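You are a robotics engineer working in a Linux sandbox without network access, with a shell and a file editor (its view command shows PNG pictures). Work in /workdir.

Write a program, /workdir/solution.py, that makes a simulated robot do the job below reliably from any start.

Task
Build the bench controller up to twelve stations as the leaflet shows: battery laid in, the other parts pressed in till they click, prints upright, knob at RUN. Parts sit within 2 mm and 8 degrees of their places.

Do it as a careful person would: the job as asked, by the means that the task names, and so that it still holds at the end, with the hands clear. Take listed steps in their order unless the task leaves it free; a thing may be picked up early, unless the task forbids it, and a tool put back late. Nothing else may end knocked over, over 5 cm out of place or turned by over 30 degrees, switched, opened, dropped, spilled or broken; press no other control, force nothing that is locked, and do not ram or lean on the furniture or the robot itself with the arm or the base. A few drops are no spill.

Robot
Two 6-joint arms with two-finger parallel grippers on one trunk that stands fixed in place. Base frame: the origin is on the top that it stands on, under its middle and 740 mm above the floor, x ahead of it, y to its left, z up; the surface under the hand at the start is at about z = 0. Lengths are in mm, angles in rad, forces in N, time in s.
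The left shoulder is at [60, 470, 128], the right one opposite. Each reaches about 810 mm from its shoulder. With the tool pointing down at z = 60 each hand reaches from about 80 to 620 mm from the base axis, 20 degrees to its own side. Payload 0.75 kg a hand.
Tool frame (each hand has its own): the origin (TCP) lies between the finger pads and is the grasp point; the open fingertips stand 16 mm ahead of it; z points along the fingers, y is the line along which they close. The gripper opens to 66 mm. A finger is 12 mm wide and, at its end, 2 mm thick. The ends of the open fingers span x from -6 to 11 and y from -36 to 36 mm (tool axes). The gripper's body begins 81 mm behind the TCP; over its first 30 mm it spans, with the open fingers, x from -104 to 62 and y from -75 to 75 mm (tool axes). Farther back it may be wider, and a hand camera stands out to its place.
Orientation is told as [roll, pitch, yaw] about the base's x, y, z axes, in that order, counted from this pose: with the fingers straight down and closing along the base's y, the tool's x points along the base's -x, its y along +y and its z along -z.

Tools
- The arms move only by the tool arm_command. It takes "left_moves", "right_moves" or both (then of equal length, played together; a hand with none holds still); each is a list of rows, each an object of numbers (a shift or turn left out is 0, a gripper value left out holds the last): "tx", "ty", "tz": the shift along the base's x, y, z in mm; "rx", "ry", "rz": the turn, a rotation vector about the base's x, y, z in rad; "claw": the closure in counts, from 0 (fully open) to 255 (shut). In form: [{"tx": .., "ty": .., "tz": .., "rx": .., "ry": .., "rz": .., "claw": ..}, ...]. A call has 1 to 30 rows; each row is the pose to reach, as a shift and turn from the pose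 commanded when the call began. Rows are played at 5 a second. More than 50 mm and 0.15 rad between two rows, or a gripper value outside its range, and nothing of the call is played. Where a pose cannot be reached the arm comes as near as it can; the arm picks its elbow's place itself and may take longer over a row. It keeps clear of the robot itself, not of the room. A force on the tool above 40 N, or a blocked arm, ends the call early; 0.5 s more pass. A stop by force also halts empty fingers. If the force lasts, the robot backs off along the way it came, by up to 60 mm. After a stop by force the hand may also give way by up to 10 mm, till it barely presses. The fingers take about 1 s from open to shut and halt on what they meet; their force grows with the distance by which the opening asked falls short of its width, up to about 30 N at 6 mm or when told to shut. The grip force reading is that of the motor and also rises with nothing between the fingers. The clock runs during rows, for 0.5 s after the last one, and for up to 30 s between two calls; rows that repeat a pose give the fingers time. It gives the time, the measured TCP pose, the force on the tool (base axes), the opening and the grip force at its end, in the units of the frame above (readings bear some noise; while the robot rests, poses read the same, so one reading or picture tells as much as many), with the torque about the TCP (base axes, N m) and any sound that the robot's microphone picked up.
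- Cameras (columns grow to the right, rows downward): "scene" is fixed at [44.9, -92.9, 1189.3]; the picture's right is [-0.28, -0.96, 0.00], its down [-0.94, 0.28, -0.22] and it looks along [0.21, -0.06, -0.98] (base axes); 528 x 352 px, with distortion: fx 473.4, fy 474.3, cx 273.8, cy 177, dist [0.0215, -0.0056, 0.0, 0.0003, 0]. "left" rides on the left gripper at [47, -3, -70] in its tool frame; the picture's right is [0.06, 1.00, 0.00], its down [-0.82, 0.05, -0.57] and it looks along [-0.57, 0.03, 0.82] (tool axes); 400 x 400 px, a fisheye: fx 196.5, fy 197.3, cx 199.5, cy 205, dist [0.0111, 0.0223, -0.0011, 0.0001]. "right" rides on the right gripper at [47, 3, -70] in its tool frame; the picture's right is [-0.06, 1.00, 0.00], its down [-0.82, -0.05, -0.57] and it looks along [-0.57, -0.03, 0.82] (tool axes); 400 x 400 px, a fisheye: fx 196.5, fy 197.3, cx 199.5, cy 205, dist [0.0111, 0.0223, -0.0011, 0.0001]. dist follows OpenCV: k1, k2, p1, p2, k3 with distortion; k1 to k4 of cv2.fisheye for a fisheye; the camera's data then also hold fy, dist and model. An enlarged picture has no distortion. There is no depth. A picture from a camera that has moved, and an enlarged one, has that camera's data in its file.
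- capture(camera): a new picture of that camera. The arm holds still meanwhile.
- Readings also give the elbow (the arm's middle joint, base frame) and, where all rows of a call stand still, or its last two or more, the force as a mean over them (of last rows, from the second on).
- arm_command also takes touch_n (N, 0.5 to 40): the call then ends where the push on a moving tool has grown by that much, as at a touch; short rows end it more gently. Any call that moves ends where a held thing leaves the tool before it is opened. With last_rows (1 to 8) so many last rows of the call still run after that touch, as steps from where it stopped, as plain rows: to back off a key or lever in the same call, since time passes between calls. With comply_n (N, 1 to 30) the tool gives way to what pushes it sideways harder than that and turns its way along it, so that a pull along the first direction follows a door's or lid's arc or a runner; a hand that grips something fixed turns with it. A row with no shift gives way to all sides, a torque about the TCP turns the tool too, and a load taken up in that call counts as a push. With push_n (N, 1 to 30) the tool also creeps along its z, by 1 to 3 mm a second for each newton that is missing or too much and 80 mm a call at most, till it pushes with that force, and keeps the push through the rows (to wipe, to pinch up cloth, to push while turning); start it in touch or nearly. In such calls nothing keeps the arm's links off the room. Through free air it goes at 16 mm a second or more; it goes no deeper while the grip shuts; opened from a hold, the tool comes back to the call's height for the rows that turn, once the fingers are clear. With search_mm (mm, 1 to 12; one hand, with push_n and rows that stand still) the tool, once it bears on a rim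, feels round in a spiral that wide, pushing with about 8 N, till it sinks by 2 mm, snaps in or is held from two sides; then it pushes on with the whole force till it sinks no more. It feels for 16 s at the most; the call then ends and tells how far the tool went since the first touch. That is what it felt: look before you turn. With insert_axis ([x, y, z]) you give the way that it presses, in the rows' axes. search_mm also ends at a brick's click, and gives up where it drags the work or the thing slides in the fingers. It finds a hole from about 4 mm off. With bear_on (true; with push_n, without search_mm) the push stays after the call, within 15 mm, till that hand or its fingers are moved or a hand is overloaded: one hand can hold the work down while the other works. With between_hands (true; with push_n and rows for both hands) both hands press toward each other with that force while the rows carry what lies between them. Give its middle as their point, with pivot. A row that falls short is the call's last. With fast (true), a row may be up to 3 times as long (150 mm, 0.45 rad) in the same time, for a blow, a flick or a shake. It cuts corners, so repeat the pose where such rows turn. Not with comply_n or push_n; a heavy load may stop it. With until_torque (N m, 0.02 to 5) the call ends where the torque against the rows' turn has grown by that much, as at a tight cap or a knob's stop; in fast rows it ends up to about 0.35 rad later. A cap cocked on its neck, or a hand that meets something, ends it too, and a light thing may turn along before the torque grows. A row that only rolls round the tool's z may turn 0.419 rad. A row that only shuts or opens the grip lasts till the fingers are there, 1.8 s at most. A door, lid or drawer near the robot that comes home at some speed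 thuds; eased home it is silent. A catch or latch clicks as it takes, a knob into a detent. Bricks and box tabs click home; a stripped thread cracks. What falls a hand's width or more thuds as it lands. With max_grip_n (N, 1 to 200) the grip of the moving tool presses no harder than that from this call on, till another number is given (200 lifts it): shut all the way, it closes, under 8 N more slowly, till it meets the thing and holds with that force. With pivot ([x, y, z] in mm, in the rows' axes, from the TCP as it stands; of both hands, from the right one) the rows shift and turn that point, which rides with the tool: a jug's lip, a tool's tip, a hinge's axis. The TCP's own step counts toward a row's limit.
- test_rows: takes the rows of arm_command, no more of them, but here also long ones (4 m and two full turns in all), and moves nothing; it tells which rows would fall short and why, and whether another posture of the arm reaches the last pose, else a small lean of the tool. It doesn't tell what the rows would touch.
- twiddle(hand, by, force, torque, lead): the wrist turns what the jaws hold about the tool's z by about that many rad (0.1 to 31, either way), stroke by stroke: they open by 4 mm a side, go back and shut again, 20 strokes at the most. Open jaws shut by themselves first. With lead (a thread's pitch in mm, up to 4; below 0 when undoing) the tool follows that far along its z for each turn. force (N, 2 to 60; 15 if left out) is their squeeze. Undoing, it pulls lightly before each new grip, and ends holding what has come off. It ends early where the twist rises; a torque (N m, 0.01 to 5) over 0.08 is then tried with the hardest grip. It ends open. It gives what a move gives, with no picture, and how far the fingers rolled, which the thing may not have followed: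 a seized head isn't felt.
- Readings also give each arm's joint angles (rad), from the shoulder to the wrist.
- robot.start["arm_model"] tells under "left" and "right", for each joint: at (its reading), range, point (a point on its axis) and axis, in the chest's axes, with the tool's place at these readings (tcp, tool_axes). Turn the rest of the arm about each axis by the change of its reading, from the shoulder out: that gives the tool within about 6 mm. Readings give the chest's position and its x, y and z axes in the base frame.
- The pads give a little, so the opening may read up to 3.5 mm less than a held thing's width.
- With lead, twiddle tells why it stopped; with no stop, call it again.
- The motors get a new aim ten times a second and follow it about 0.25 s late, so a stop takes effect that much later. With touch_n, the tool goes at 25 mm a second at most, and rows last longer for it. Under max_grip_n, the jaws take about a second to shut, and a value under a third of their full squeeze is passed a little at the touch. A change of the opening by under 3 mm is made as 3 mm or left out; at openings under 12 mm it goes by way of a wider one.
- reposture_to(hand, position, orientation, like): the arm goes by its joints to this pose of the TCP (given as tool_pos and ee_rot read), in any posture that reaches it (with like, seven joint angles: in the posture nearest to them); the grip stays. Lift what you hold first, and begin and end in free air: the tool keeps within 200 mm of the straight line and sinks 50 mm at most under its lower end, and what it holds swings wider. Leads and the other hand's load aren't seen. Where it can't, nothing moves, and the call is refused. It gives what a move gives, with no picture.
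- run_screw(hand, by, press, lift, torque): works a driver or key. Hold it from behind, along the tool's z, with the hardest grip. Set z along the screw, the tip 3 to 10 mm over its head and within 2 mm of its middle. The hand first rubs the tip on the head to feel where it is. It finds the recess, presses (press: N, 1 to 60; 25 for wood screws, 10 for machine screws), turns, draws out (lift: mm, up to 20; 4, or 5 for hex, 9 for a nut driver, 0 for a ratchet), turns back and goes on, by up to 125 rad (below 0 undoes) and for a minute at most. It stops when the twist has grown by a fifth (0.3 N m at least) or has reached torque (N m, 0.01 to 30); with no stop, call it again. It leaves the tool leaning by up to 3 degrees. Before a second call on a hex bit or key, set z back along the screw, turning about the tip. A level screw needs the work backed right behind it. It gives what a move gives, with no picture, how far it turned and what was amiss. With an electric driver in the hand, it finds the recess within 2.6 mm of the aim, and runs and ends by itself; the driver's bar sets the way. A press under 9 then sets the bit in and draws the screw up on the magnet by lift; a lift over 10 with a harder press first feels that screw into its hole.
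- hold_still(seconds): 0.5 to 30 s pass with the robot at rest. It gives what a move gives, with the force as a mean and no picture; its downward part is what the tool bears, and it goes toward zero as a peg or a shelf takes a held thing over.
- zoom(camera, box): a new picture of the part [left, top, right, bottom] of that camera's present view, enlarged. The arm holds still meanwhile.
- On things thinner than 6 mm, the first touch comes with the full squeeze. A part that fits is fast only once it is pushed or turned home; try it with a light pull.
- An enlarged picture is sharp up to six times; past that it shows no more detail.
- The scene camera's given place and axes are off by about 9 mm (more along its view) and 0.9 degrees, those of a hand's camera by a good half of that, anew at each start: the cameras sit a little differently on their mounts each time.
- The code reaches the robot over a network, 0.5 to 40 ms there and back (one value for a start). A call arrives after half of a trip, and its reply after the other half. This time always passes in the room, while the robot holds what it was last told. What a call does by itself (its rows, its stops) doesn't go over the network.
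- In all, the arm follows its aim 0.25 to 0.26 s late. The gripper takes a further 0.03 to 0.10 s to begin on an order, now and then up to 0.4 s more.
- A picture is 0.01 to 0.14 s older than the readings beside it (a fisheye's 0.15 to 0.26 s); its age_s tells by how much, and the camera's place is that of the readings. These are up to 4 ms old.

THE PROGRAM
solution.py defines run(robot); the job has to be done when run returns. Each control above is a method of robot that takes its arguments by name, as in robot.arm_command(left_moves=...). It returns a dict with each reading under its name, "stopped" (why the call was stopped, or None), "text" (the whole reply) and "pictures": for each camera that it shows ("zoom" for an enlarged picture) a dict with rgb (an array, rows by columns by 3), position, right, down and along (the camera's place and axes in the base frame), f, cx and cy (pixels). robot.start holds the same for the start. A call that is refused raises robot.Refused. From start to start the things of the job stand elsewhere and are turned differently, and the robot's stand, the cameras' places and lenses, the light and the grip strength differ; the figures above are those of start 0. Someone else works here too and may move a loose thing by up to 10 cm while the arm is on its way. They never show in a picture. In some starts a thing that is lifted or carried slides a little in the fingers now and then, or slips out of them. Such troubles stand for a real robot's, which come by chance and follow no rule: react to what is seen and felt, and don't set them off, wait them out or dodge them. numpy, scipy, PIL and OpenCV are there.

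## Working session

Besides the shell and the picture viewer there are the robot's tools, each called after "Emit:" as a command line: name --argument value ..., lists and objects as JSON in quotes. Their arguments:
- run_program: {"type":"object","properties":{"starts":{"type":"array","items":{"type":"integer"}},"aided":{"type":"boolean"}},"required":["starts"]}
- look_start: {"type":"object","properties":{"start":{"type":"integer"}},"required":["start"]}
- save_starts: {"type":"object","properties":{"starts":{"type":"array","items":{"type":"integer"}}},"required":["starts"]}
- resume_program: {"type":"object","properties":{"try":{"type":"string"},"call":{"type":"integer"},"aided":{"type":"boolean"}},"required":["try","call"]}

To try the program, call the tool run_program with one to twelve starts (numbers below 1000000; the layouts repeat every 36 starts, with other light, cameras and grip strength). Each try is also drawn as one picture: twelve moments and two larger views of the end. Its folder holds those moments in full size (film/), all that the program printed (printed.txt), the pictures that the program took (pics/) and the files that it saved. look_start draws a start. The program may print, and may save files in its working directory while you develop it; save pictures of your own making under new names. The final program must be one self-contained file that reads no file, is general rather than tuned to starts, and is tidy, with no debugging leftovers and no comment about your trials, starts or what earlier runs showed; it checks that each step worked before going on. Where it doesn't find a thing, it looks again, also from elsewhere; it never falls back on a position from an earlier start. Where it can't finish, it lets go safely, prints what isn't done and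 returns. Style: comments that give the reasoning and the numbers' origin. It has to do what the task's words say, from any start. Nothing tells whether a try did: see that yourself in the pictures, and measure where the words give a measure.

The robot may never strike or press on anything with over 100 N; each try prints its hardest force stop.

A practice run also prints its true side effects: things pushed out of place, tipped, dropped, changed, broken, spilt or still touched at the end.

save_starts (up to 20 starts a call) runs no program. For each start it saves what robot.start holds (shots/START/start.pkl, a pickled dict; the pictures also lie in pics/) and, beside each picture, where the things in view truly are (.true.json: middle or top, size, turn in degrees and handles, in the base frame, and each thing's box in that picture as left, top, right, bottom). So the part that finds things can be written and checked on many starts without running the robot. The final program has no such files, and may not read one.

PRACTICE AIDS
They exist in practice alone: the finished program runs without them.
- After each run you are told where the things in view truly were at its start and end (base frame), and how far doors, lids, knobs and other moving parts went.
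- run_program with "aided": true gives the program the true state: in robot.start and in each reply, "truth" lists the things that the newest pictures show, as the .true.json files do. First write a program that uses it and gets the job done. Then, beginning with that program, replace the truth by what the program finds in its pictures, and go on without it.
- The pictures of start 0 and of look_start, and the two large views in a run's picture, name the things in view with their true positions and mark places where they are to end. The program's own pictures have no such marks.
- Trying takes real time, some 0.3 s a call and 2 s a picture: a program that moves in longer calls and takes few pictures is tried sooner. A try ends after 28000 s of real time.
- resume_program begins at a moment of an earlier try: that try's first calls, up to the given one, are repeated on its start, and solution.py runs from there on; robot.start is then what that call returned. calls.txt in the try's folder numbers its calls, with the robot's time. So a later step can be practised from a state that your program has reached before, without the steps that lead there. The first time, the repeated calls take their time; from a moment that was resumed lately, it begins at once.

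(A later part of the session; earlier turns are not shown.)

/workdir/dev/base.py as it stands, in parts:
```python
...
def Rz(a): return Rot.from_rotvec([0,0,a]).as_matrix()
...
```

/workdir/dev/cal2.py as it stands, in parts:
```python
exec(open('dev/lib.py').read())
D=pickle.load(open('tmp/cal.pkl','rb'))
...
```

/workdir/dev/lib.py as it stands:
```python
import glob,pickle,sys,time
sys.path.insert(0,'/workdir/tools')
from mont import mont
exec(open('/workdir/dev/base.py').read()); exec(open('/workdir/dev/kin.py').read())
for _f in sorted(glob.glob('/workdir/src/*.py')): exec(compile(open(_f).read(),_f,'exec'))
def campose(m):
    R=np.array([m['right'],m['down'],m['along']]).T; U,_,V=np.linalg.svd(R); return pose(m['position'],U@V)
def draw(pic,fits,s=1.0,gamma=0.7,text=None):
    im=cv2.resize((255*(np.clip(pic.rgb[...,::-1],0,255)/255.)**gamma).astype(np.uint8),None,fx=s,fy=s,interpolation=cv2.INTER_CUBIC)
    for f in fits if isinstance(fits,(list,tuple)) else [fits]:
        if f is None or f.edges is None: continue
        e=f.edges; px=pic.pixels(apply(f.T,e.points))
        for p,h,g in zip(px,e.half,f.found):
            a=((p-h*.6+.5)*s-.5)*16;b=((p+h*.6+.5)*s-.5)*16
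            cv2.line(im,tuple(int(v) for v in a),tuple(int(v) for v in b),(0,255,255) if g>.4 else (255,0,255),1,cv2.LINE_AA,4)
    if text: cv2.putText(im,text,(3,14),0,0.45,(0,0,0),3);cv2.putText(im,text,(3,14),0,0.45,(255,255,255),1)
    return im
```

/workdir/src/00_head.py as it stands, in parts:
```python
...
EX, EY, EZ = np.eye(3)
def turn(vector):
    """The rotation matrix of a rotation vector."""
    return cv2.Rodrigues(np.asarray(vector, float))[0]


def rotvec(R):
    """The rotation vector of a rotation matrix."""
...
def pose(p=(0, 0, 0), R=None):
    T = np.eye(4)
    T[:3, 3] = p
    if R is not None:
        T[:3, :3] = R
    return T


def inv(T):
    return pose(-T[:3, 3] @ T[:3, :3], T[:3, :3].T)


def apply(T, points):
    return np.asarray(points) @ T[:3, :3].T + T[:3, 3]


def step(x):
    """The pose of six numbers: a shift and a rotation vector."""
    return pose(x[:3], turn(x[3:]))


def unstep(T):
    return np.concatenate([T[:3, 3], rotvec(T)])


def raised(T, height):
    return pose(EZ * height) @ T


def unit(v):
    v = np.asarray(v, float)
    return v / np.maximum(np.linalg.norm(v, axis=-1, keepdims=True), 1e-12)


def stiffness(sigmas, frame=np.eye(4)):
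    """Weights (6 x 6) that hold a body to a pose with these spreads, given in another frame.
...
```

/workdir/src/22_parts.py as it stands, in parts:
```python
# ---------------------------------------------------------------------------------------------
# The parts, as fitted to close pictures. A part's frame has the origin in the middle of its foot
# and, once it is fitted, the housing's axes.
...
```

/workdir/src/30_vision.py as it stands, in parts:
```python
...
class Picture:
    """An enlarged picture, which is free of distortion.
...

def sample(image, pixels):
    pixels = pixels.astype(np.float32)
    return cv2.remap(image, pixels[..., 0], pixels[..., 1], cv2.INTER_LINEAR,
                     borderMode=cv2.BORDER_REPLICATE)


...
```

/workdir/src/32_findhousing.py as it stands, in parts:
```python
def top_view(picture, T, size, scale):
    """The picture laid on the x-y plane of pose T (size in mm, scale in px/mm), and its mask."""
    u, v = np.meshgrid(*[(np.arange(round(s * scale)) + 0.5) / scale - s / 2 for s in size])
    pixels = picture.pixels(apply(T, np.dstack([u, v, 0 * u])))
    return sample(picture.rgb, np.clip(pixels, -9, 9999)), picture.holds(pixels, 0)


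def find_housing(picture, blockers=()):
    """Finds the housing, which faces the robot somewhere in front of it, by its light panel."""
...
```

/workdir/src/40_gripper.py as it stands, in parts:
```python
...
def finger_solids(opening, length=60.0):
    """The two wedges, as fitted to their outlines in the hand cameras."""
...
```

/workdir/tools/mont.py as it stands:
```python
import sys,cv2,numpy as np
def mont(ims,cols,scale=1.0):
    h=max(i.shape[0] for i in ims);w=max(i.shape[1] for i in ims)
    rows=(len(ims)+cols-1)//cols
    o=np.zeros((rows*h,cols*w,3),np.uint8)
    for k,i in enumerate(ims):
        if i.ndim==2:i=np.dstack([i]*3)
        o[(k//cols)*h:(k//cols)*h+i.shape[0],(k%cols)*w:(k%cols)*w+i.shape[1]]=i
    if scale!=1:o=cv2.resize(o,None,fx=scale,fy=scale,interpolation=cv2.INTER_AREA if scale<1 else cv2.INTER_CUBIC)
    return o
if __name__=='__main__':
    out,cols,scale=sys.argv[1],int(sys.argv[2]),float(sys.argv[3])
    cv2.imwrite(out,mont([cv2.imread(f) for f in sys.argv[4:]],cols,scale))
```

View /workdir/tmp/m.png

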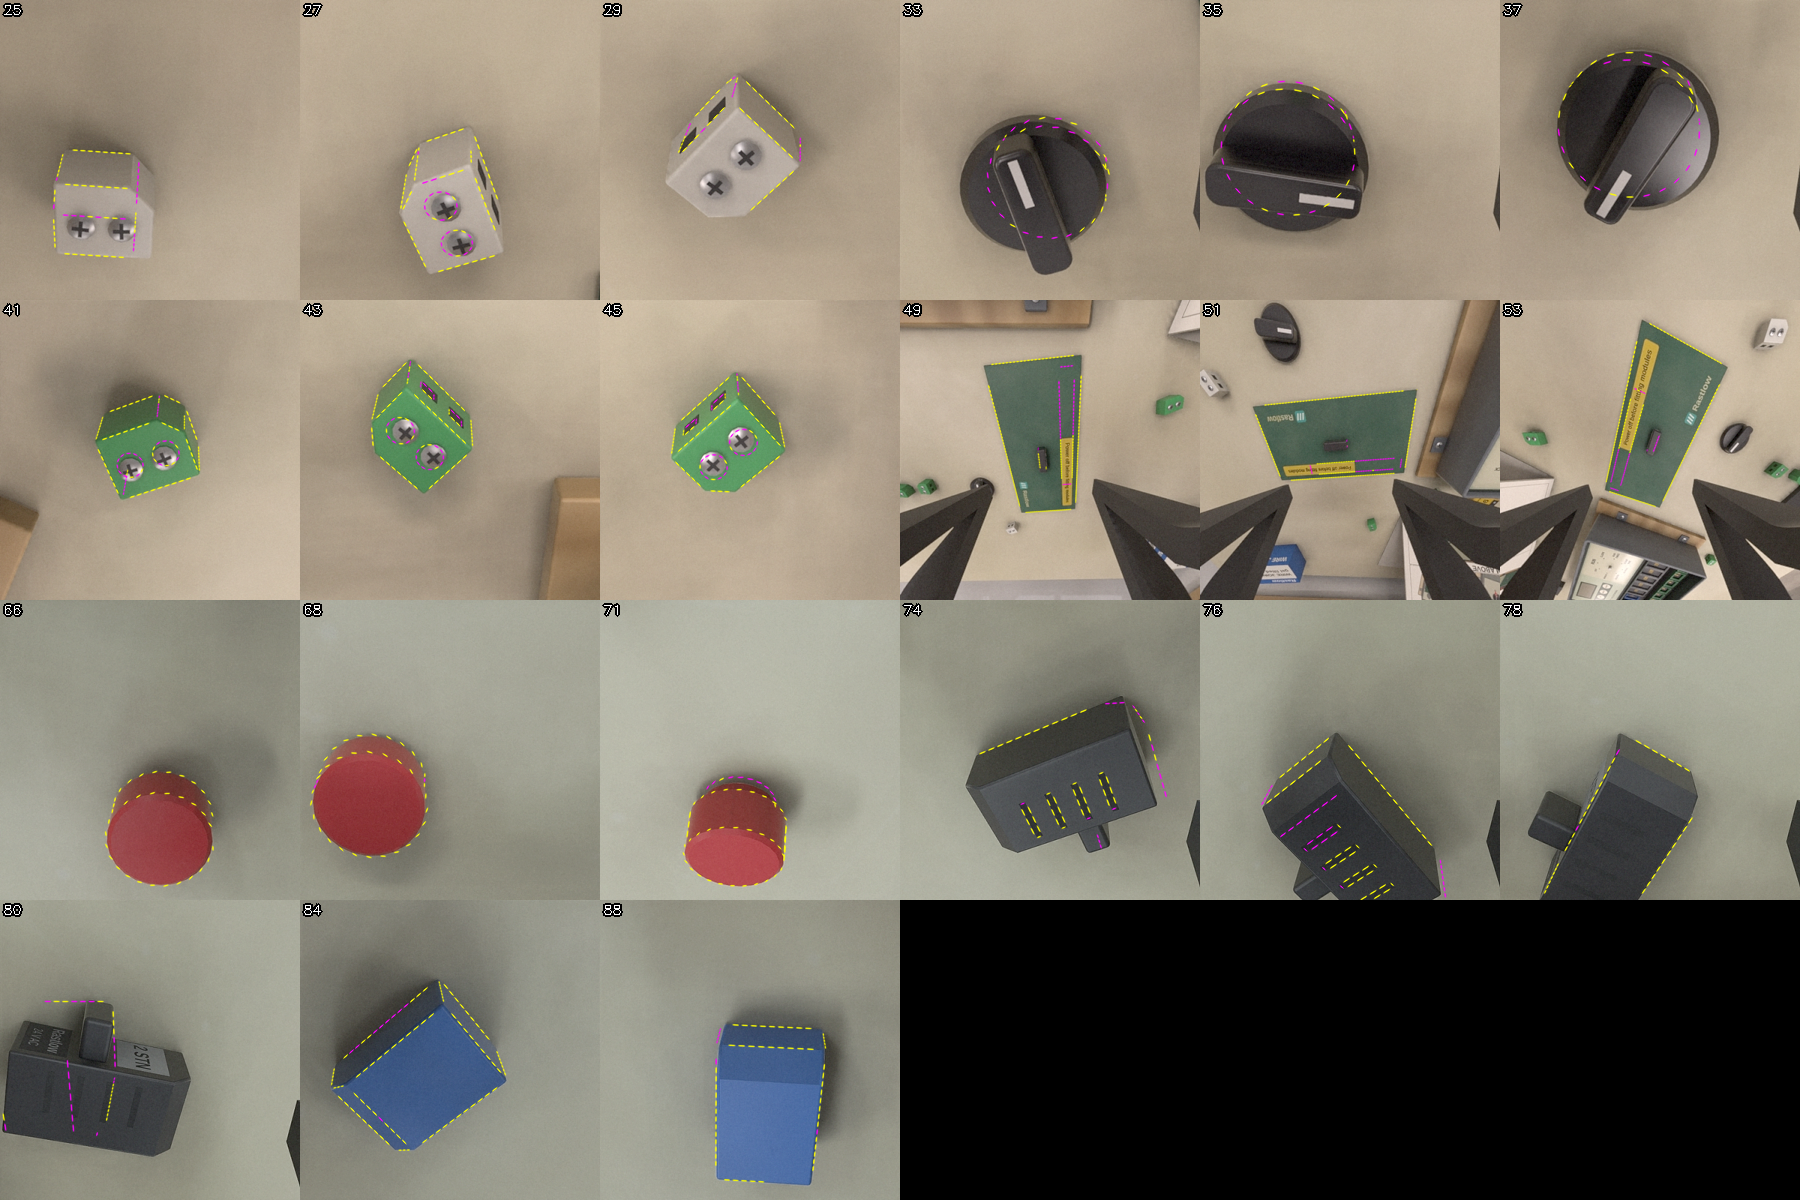

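```bash
cd /workdir && cat > dev/t.py <<'EOF'
exec(open('dev/lib.py').read())
ims=[];lay={}
np.set_printoptions(precision=0)
for k in range(18):
    r=pickle.load(open(f'shots/{k}/start.pkl','rb'));m=r['pictures']['scene'];p=Picture(m,campose(m))
    import json
    tr={}
    for f in glob.glob(f'shots/{k}/pics/*.true.json'):
        j=json.load(open(f));j=j if isinstance(j,list) else j['things']
        for t in j: tr[t['name'],tuple(t['centre'])]=t
    f=find_housing(p);H=pose(f.T[:3,3]*[1,1,0],Rz(-np.pi/2));lay[k]=(H,list(tr.values()),f.support)
    far=sorted([(min(np.hypot(c[0]-60,c[1]-s*470) for s in(1,-1)),n[:9],apply(inv(H),c)[:2]) for n,c in tr],key=lambda a:-a[0])[:3]
    print(k,H[:2,3],'%.2f'%f.support,*[f'{a:.0f} {b} {c}' for a,b,c in far],'maxv %.0f'%max(apply(inv(H),c)[1] for n,c in tr))
    v,mask=top_view(p,H@pose([0,80,0]),(1400,1000),0.32);v=(v*mask[...,None])[::-1,:,::-1].astype(np.uint8).copy()
    cv2.line(v,(0,int((580-220)*.32)),(448,int((580-220)*.32)),(0,0,255));cv2.putText(v,str(k),(3,14),0,.5,(0,255,255));ims.append(v)
pickle.dump(lay,open('tmp/lay.pkl','wb'))
cv2.imwrite('tmp/m.png',mont(ims[:16],4))
EOF
python dev/t.py
```

```text
0 [ 347. -152.] 0.57 633 two-stati [-186.  172.] 578 two-stati [-351.  223.] 556 blue fuse [-437.  237.] maxv 239
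1 [454. 459.] 0.16 620 green ter [514.  66.] 460 red blank [224.   2.] 447 backup ba [120.  33.] maxv 66
2 [308.  87.] 0.55 567 white ter [ 32. 139.] 459 green ter [210.  52.] 454 green ter [  71. -227.] maxv 187
3 [316.  84.] 0.51 433 two-stati [-242.  152.] 414 green ter [215. -18.] 403 white ter [ 159. -178.] maxv 152
4 [ 373. -158.] 0.57 635 backup ba [-192.  148.] 626 two-stati [-92. 165.] 530 two-stati [-364.  147.] maxv 165
5 [362.  48.] 0.54 623 green ter [123. 180.] 588 green ter [178. 178.] 447 two-stati [-232.  103.] maxv 180
6 [633. 240.] 0.22 513 two-stati [-159.  -65.] 457 green ter [ 263. -479.] 432 green ter [ 425. -248.] maxv -65
7 [361. 159.] 0.53 637 green ter [209. 178.] 535 green ter [206.  26.] 519 backup ba [-326.  218.] maxv 218
8 [354. -50.] 0.38 647 backup ba [-78. 179.] 565 two-stati [118. 183.] 538 two-stati [-226.  156.] maxv 203
9 [367.  59.] 0.36 595 white ter [277. 232.] 577 green ter [203. 169.] 571 two-stati [-79. 158.] maxv 232
10 [  92. -427.] 0.17 608 orange se [-515.  441.] 550 red blank [-591.  425.] 477 green ter [-170.  395.] maxv 441
11 [112. 442.] 0.18 561 backup ba [605. 417.] 512 two-stati [329. 315.] 507 two-stati [230. 384.] maxv 417
12 [350.  37.] 0.44 655 two-stati [ 65. 194.] 589 two-stati [-369.  296.] 549 backup ba [-153.  182.] maxv 296
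13 [102. 430.] 0.14 593 green ter [515. 409.] 589 two-stati [ 30. 543.] 480 two-stati [428.  63.] maxv 543
14 [357. 111.] 0.53 661 green ter [ 76. 201.] 546 green ter [224. 116.] 535 two-stati [-389.  237.] maxv 237
15 [ 567. -503.] 0.20 649 backup ba [-527.  -35.] 597 two-stati [-620.  -26.] 494 blue fuse [-903.  -18.] maxv -18
16 [ 96. 508.] 0.18 599 two-stati [453. 396.] 503 green ter [806. 437.] 477 backup ba [424. 245.] maxv 437
17 [337.  66.] 0.41 618 green ter [139. 197.] 572 two-stati [-86. 199.] 521 two-stati [-356.  242.] maxv 242
```

View /workdir/tmp/m.png

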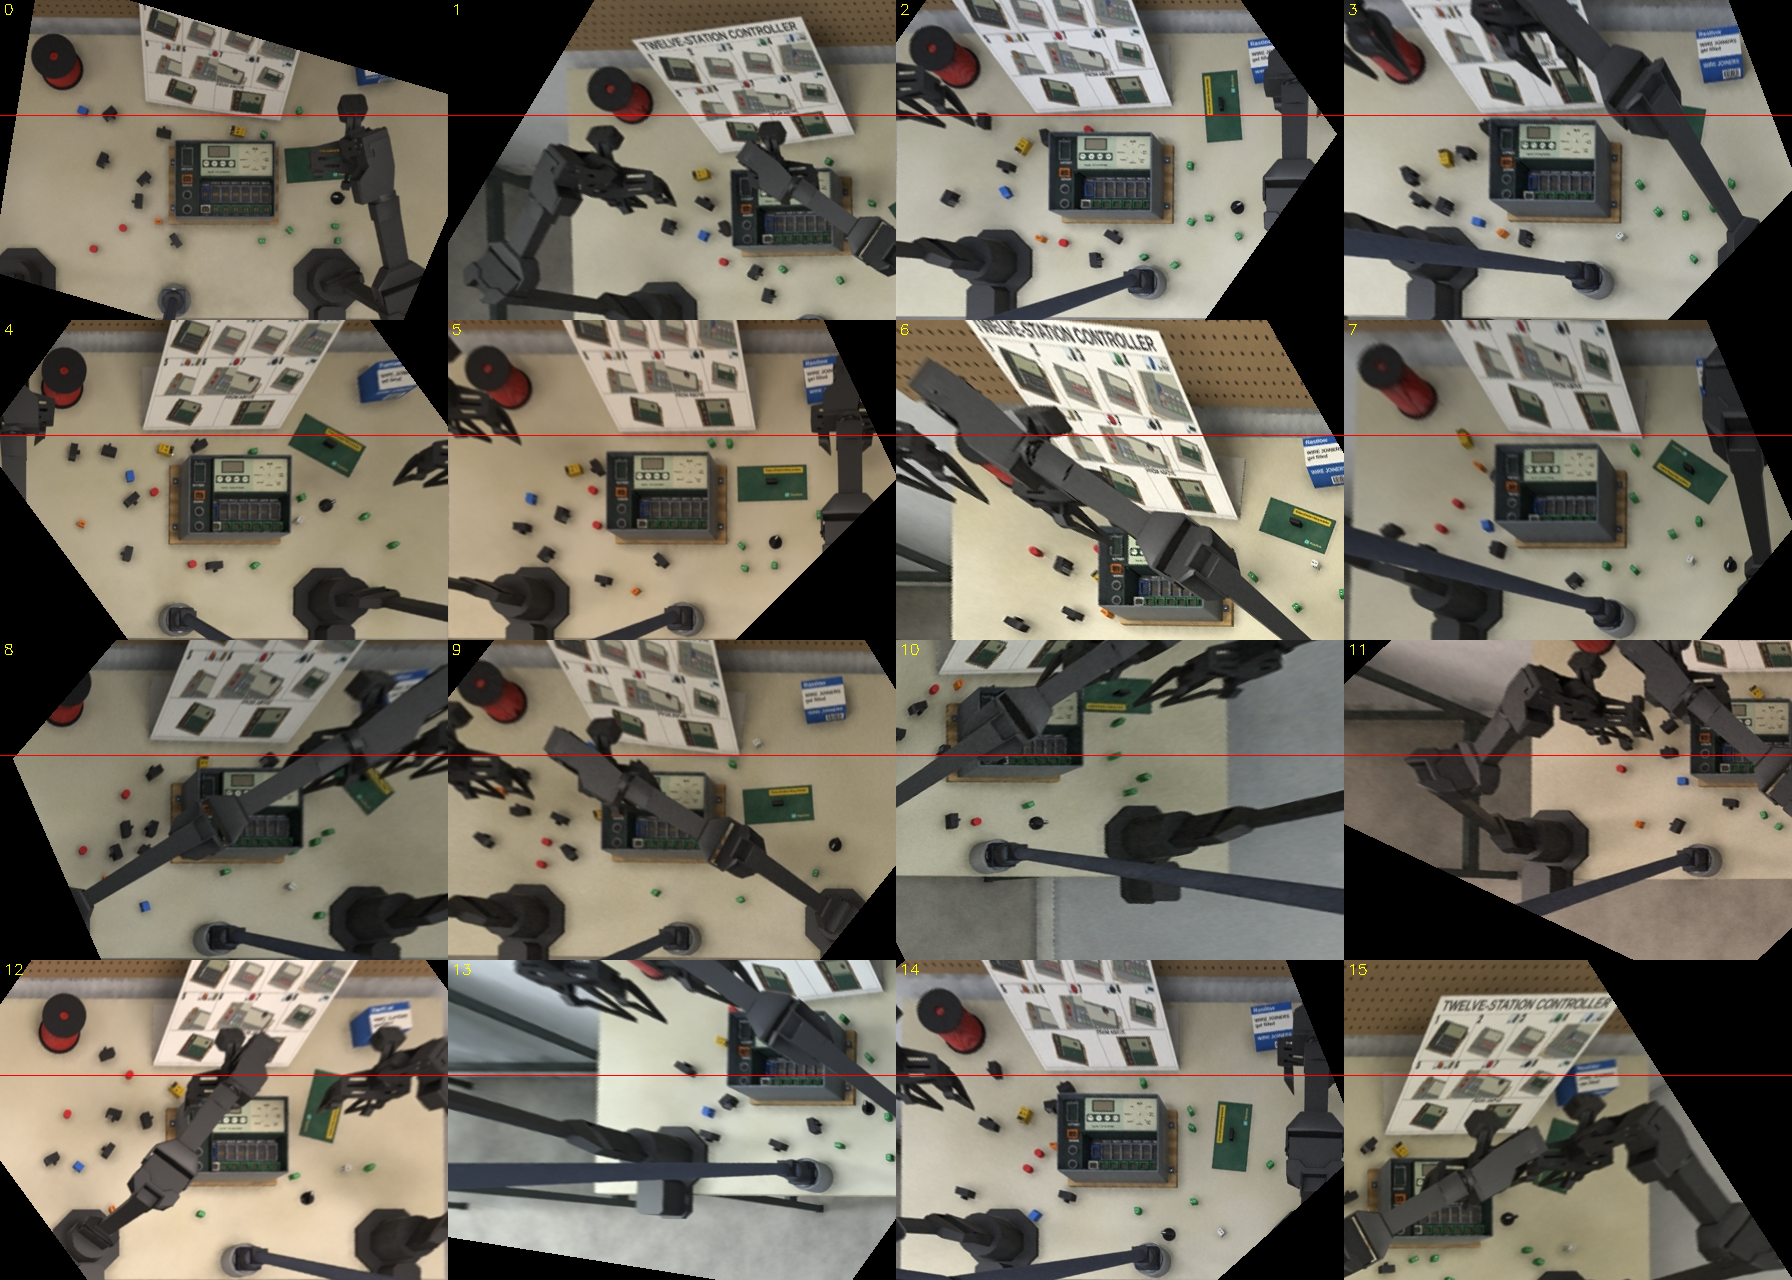

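```bash
cd /workdir && python - <<'EOF'
import pickle
r=pickle.load(open('shots/0/start.pkl','rb'))
for c,m in r['pictures'].items(): print(c,{k:v for k,v in m.items() if k!='rgb'})
L=pickle.load(open('runs/008_start3/log.pkl','rb'))
for e in [e for e in L if e['name']=='zoom'][3:11]: print(e['kw'],{k:(v if k!='rgb' else v.shape) for k,v in e['r']['pictures']['zoom'].items() if k in('f','cx','cy','rgb')})
print(e['r']['text'])
EOF
cat > src/50_arm.py <<'EOF'
# ---------------------------------------------------------------------------------------------
# An arm. Its links and joint ranges are those of robot.start['arm_model']. The six joints are
# waist, shoulder, elbow, forearm roll, wrist pitch and tool roll.
# ---------------------------------------------------------------------------------------------

UPPER_ARM, FOREARM, HAND = np.array([59.55, 0, 300]), 300.0, 199.8
TCP_TO_GRIPPER = pose((3.1, 0, TIP_AHEAD))  # the fingers' ends span x from -6 to 11
# The ranges less room for corrections; the wrist also keeps off its singularity at pitch 0.
JOINTS_LOW = np.array([-2.2, -1.2, 0.36, -2.3, 0.2, -2.9])
JOINTS_HIGH = np.array([2.2, 1.16, 2.75, 2.3, 2.08, 2.9])
# Measured in small steps: friction holds a joint till its aim is this far ahead (the low end of
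# what was seen, so that corrections don't overshoot), and gravity shifts that band by SAG.
FRICTION_LAG = np.array([2, 11, 5, 2, 3, 3]) * 1e-3
SAG = np.array([0, 6, 3, 0, 8, 0]) * 1e-3


class Setback(Exception):
    """A step did not go as planned; the work goes on from a new look."""


class Arm:
    def __init__(self, robot, side):
        self.robot, self.side, self.sign = robot, side, 1 if side == 'left' else -1
        self.shoulder = np.array([60.0, 470 * self.sign, 128])
        self.offsets = np.zeros(6)  # true less read joint angles, see Calibration
        self.heading = np.zeros(6)  # the way that each joint last went
        self.read(robot.start)
        self.aim = self.q - SAG
        self.lens = robot.start['pictures'][side]
        self.stated_mount = inv(self.links(self.q)[0] @ TCP_TO_GRIPPER) @ stated_camera(self.lens)
        self.mount = self.stated_mount

    def links(self, q):
        """The TCP's pose, and a point and the direction of each joint's axis."""
        upper = turn(EZ * q[0]) @ turn(EY * q[1])
        fore = upper @ turn(EY * q[2])
        rolled = fore @ turn(EZ * q[3])
        hand = rolled @ turn(EY * q[4]) @ turn(EZ * q[5])
        elbow = self.shoulder + upper @ UPPER_ARM
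        wrist = elbow + fore[:, 2] * FOREARM
        return (pose(wrist + hand[:, 2] * HAND, hand),
                np.array([self.shoulder, self.shoulder, elbow, wrist, wrist, wrist]),
                np.array([EZ, upper[:, 1], upper[:, 1], fore[:, 2], rolled[:, 1], hand[:, 2]]))

    def jacobian(self, q, point):
        """Shift and turn (base axes) of a point that rides on the hand, for each joint."""
        _, points, axes = self.links(q)
        return np.c_[np.cross(axes, point - points), axes].T

    def gripper(self, q=None):
        """Where the gripper truly is at these joint readings, or now."""
        return self.links((self.q if q is None else q) + self.offsets)[0] @ TCP_TO_GRIPPER

    def solve(self, gripper, leeway=0.0):
        """The joint readings that put the gripper there, elbow up; None if it can't be reached."""
        R = gripper[:3, :3]
        x, y, z = gripper[:3, 3] - R @ (TCP_TO_GRIPPER[:3, 3] + EZ * HAND) - self.shoulder
        upper, span = math.hypot(*UPPER_ARM), math.hypot(x, y, z)
        if not 20 < span < upper + FOREARM:
            return None
        slope, waist = math.atan2(math.hypot(x, y), z), math.atan2(y, x)
        shoulder = (slope - math.acos((upper ** 2 + span ** 2 - FOREARM ** 2) / (2 * upper * span))
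                    - math.atan2(UPPER_ARM[0], UPPER_ARM[2]))
        fore = slope + math.acos((FOREARM ** 2 + span ** 2 - upper ** 2) / (2 * FOREARM * span))
        M = (turn(EZ * waist) @ turn(EY * fore)).T @ R
        q = np.array([waist, shoulder, fore - shoulder, math.atan2(M[1, 2], M[0, 2]),
                      math.atan2(math.hypot(M[0, 2], M[1, 2]), M[2, 2]),
                      math.atan2(M[2, 1], -M[2, 0])]) - self.offsets
        return q if ((q > JOINTS_LOW - leeway) & (q < JOINTS_HIGH + leeway)).all() else None

    def refine(self, tcp):
        """The joints are read to 1 mrad only; this brings them in line with the finer TCP pose."""
        now = self.links(self.q)[0]
        weight = np.array([1, 1, 1, 200, 200, 200])
        J = self.jacobian(self.q, now[:3, 3]) * weight[:, None]
        self.q = self.q + np.linalg.solve(J.T @ J + 400 * np.eye(6), J.T @ (gap(now, tcp) * weight))

    def read(self, reply):
        mirror = np.array([-self.sign, 1, 1, -self.sign, 1, -self.sign])
        self.q = np.array(reply[f'{self.side}_joint angles'])[[0, 1, 3, 4, 5, 6]] * mirror
        roll, pitch, yaw = reply[f'{self.side}_ee_rot']
        self.refine(pose(reply[f'{self.side}_tool_pos'],
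                         turn(EZ * yaw) @ turn(EY * pitch) @ turn(EX * roll) @ DOWN))
        self.opening, self.reply = reply[f'{self.side}_grip_width'], reply

    def play(self, aims, opening=None, **options):
        """Sends joint aims as rows, 20 to a call so that a row's turn stays under half a turn."""
        for first in range(0, len(aims), 20):
            start, part = self.links(self.aim)[0], aims[first:first + 20]
            rows = [dict(zip(('tx', 'ty', 'tz', 'rx', 'ry', 'rz'), gap(start, self.links(q)[0]).tolist()))
                    for q in part]
            if opening is not None:
                rows[0]['claw'] = round(255 * (1 - min(max(opening / FULL_OPENING, 0), 1)))
            self.read(self.robot.arm_command(**{f'{self.side}_moves': rows}, **options))
            self.aim = part[-1]
            if self.reply['stopped']:
                self.aim, self.heading = self.q - SAG, np.zeros(6)
                return False
        return True

    def between(self, a, b, stride=44.0):
        """Evenly spaced joint values after a and up to b, within a row's 50 mm and 0.15 rad."""
        count = 1
        while True:
            qs = np.linspace(a, b, count + 1)
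            poses = [self.links(q)[0] for q in qs]
            moves = np.linalg.norm(np.reshape(list(map(gap, poses, poses[1:])), (-1, 2, 3)), axis=2)
            excess = (moves / [stride, 0.14]).max()
            if excess <= 1:
                return list(qs[1:])
            count = math.ceil(count * excess)

    def move(self, path, stride=44.0, opening=None, trust=0.7):
        """Goes through free air by these joint readings, aiming ahead by what friction takes."""
        aims, last = [self.aim], self.q
        for q in path:
            self.heading = np.where(np.abs(q - last) > 0.0015 + FRICTION_LAG / 8, np.sign(q - last), self.heading)
            aims += self.between(aims[-1], q - SAG + FRICTION_LAG * self.heading, stride)
            last = q
        if len(aims) > 2:  # the soft arm overshoots unless it eases in
            aims.insert(-1, 0.2 * aims[-2] + 0.8 * aims[-1])
        if not self.play(aims[1:], opening):
            raise Setback(f'the {self.side} arm was stopped: {self.reply["stopped"]}')
        # The robot doesn't tell its aim, so that is reckoned anew from where the arm came to rest.
        # Each aim errs by some 2 mrad by chance, which is why one move isn't trusted in full.
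        self.aim = self.aim + trust * (self.q - last)

    def settle(self, gripper, within=(0.7, 1.5, 0.025), tries=8):
        """Corrects the gripper's pose till it is within so many mm across, mm in height and rad."""
        for _ in range(tries):
            miss = gap(self.gripper(), gripper)
            if (np.array([math.hypot(*miss[:2]), abs(miss[2]), np.linalg.norm(miss[3:])]) < within).all():
                return True
            self.move([self.reach(gripper)], trust=0.6)
        return False

    def reach(self, gripper):
        q = self.solve(gripper, leeway=0.05)
        if q is None:
            raise Setback(f'out of the {self.side} arm\'s reach')
        return q

    def straight(self, gripper, stride=20.0, **options):
        """Moves the fingertips along a straight line."""
        start = self.gripper()
        way = gap(start, gripper)
        shares = np.linspace(0, 1, math.ceil(np.linalg.norm(way[:3]) / stride) + 1)[1:]
        self.move([self.reach(pose(start[:3, 3] + s * way[:3], turn(s * way[3:]) @ start[:3, :3]))
                   for s in shares], **options)

    def set_fingers(self, opening):
        self.play([self.aim], opening)

    def look(self, point, radius):
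        """An enlarged picture of the ball around a point; the lens is close to equidistant."""
        ray = apply(inv(self.gripper() @ self.mount), point)
        f, size = self.lens['f'], self.lens['rgb'].shape[0]
        centre = [self.lens['cx'], self.lens['cy']] + unit(ray[:2]) * f * math.acos(unit(ray)[2])
        half = np.clip(f * math.atan2(radius, np.linalg.norm(ray)), size / 12, 0.35 * size)
        centre = np.clip(centre, half + 20, size - half - 20)
        return self.zoom([*(centre - half), *(centre + half)])

    def zoom(self, box):
        data = self.robot.zoom(camera=self.side, box=[float(v) for v in box])['pictures']['zoom']
        self.refine(stated_camera(data) @ inv(TCP_TO_GRIPPER @ self.stated_mount))
        return Picture(data, self.gripper() @ self.mount)

    def fingers(self):
        """The fingers as they stand in the camera's way."""
        return [(solid, self.gripper()) for solid in finger_solids(self.opening, 75)]


EOF
python - <<'EOF'
s=open('/workdir/src/00_head.py').read()
s=s.replace('''def raised(''','''def gap(A, B):
    """The shift and the rotation vector, in base axes, that take pose A to pose B."""
    return np.concatenate([B[:3, 3] - A[:3, 3], rotvec(B[:3, :3] @ A[:3, :3].T)])


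def raised(''')
open('/workdir/src/00_head.py','w').write(s)
s=open('/workdir/src/30_vision.py').read()
s=s.replace('''def sample(''','''def stated_camera(data):
    """A camera's pose as a picture's data state it; their rounded axes are squared up."""
    U, _, V = np.linalg.svd(np.array([data['right'], data['down'], data['along']]).T)
    return pose(data['position'], U @ V)


def sample(''')
open('/workdir/src/30_vision.py','w').write(s)
EOF
cat > src/55_calibration.py <<'EOF'
class Calibration:
    """Solves for both arms' joint offsets and camera mounts, and for the housing's place.

    The fingertips lie millimetres and degrees from where they are read, but a constant offset
    at each joint accounts for that to about 0.5 mm. Every sighting of the housing, which stands
    still, tells of the offsets, and every sighting of the fingers tells of the mount.
    """

    # Spreads of the unknowns. For each arm: the offsets, the wrist's being the larger, and the
    # mount's stated errors. Then the housing, which stands level on the bench.
    SPREADS = np.array(([0.008] * 3 + [0.04] * 3 + [5] * 3 + [0.008] * 3) * 2
                       + [30, 30, 0.3, 0.001, 0.001, 0.1])

    def __init__(self, arms, housing):
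        self.arms, self.sightings, self.x = arms, [], np.zeros(30)
        self.first = self.housing = pose(housing[:3, 3] * [1, 1, 0], turn(EZ * rotvec(housing)[2]))

    def add(self, arm, picture, fit, of_fingers=False):
        seen = inv(picture.camera) @ fit.T
        # On top of the picture's own errors, the readings are good to 0.2 mm and 1 mrad.
        play = np.linalg.inv(stiffness([0.2] * 3 + [0.001] * 3, seen))
        covariance = 2 * np.linalg.inv(fit.information + 1e-3 * np.eye(6)) + play @ play.T
        if of_fingers:  # their shape is too roughly known to tell how the camera is turned
            covariance += np.diag([0, 0, 0, 0.01, 0.01, 0.01]) ** 2
        weight = np.linalg.inv(np.linalg.cholesky(covariance))
        self.sightings.append((arm, None if of_fingers else arm.q, seen, weight))
        for _ in range(10):
            if self.improve() < 0.003:
                break

    def improve(self):
        """One Gauss-Newton step, in which sightings that disagree with the rest count less."""
        normal, pull = np.diag(self.SPREADS ** -2), -self.x / self.SPREADS ** 2
        for arm, q, seen, weight in self.sightings:
            J, at = np.zeros((6, 30)), 12 * self.arms.index(arm)
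            J[:, at + 6:at + 12] = stiffness(np.ones(6), inv(seen))
            if q is None:
                miss = unstep(inv(arm.mount @ seen))
            else:
                T = arm.gripper(q) @ arm.mount @ seen
                miss = unstep(inv(T) @ self.housing)
                J[:, at:at + 6] = np.kron(np.eye(2), T[:3, :3].T) @ arm.jacobian(q + arm.offsets, T[:3, 3])
                J[:, 24:] = -np.eye(6)
            J, miss = weight @ J, weight @ miss
            share = min(1, 4 / max(np.linalg.norm(miss), 1e-9))
            normal, pull = normal + share * J.T @ J, pull + share * J.T @ miss
        change = np.linalg.solve(normal, pull)
        self.x = self.x + change
        for arm, x in zip(self.arms, self.x[:24].reshape(2, 12)):
            arm.offsets, arm.mount = x[:6], arm.stated_mount @ step(x[6:])
        self.housing = self.first @ step(self.x[24:])
        return np.abs(change / self.SPREADS).max()


EOF
```

```text
scene {'position': array([  44.9,  -92.9, 1189.3]), 'right': array([-0.2822, -0.9593,  0.    ]), 'down': array([-0.9359,  0.2753, -0.2199]), 'along': array([ 0.211 , -0.0621, -0.9755]), 'f': 473.4, 'cx': 273.8, 'cy': 177.0, 'fy': 474.3, 'dist': array([ 0.0215, -0.0056,  0.    ,  0.0003,  0.    ]), 'model': 'radial', 'age_s': 0.028}
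right {'position': array([ 258. , -376.8,  406.9]), 'right': array([ 0.0547,  0.9985, -0.0051]), 'down': array([ 0.823 , -0.0422,  0.5665]), 'along': array([ 0.5655, -0.0353, -0.824 ]), 'f': 196.5, 'cx': 199.5, 'cy': 205.0, 'fy': 197.3, 'dist': array([ 0.0111,  0.0223, -0.0011,  0.0001]), 'model': 'fisheye', 'age_s': 0.179}
left {'position': array([252.8, 467.6, 395.5]), 'right': array([-5.990e-02,  9.982e-01, -2.000e-04]), 'down': array([0.8235, 0.0495, 0.5652]), 'along': array([ 0.5641,  0.0336, -0.825 ]), 'f': 196.5, 'cx': 199.5, 'cy': 205.0, 'fy': 197.3, 'dist': array([ 0.0111,  0.0223, -0.0011,  0.0001]), 'model': 'fisheye', 'age_s': 0.191}
{'camera': 'left', 'box': [110.0, 140.0, 290.0, 320.0]} {'f': 360.0, 'cx': 198.5, 'cy': 138.4, 'rgb': (400, 400, 3)}
{'camera': 'left', 'box': [40.0, 10.0, 150.0, 120.0]} {'f': 213.8, 'cx': 458.4, 'cy': 458.4, 'rgb': (400, 400, 3)}
{'camera': 'left', 'box': [145.0, 10.0, 255.0, 120.0]} {'f': 389.8, 'cx': 198.2, 'cy': 578.4, 'rgb': (400, 400, 3)}
{'camera': 'left', 'box': [250.0, 10.0, 360.0, 120.0]} {'f': 214.5, 'cx': -60.1, 'cy': 459.7, 'rgb': (400, 400, 3)}
{'camera': 'left', 'box': [40.0, 110.0, 150.0, 220.0]} {'f': 457.8, 'cx': 517.8, 'cy': 331.4, 'rgb': (400, 400, 3)}
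{'camera': 'left', 'box': [145.0, 110.0, 255.0, 220.0]} {'f': 643.5, 'cx': 197.8, 'cy': 346.6, 'rgb': (400, 400, 3)}
{'camera': 'left', 'box': [250.0, 110.0, 360.0, 220.0]} {'f': 454.5, 'cx': -119.7, 'cy': 330.9, 'rgb': (400, 400, 3)}
{'camera': 'left', 'box': [40.0, 10.0, 150.0, 120.0]} {'f': 213.8, 'cx': 458.4, 'cy': 458.4, 'rgb': (400, 400, 3)}
1.09 times; it has an f, cx and cy of its own
```

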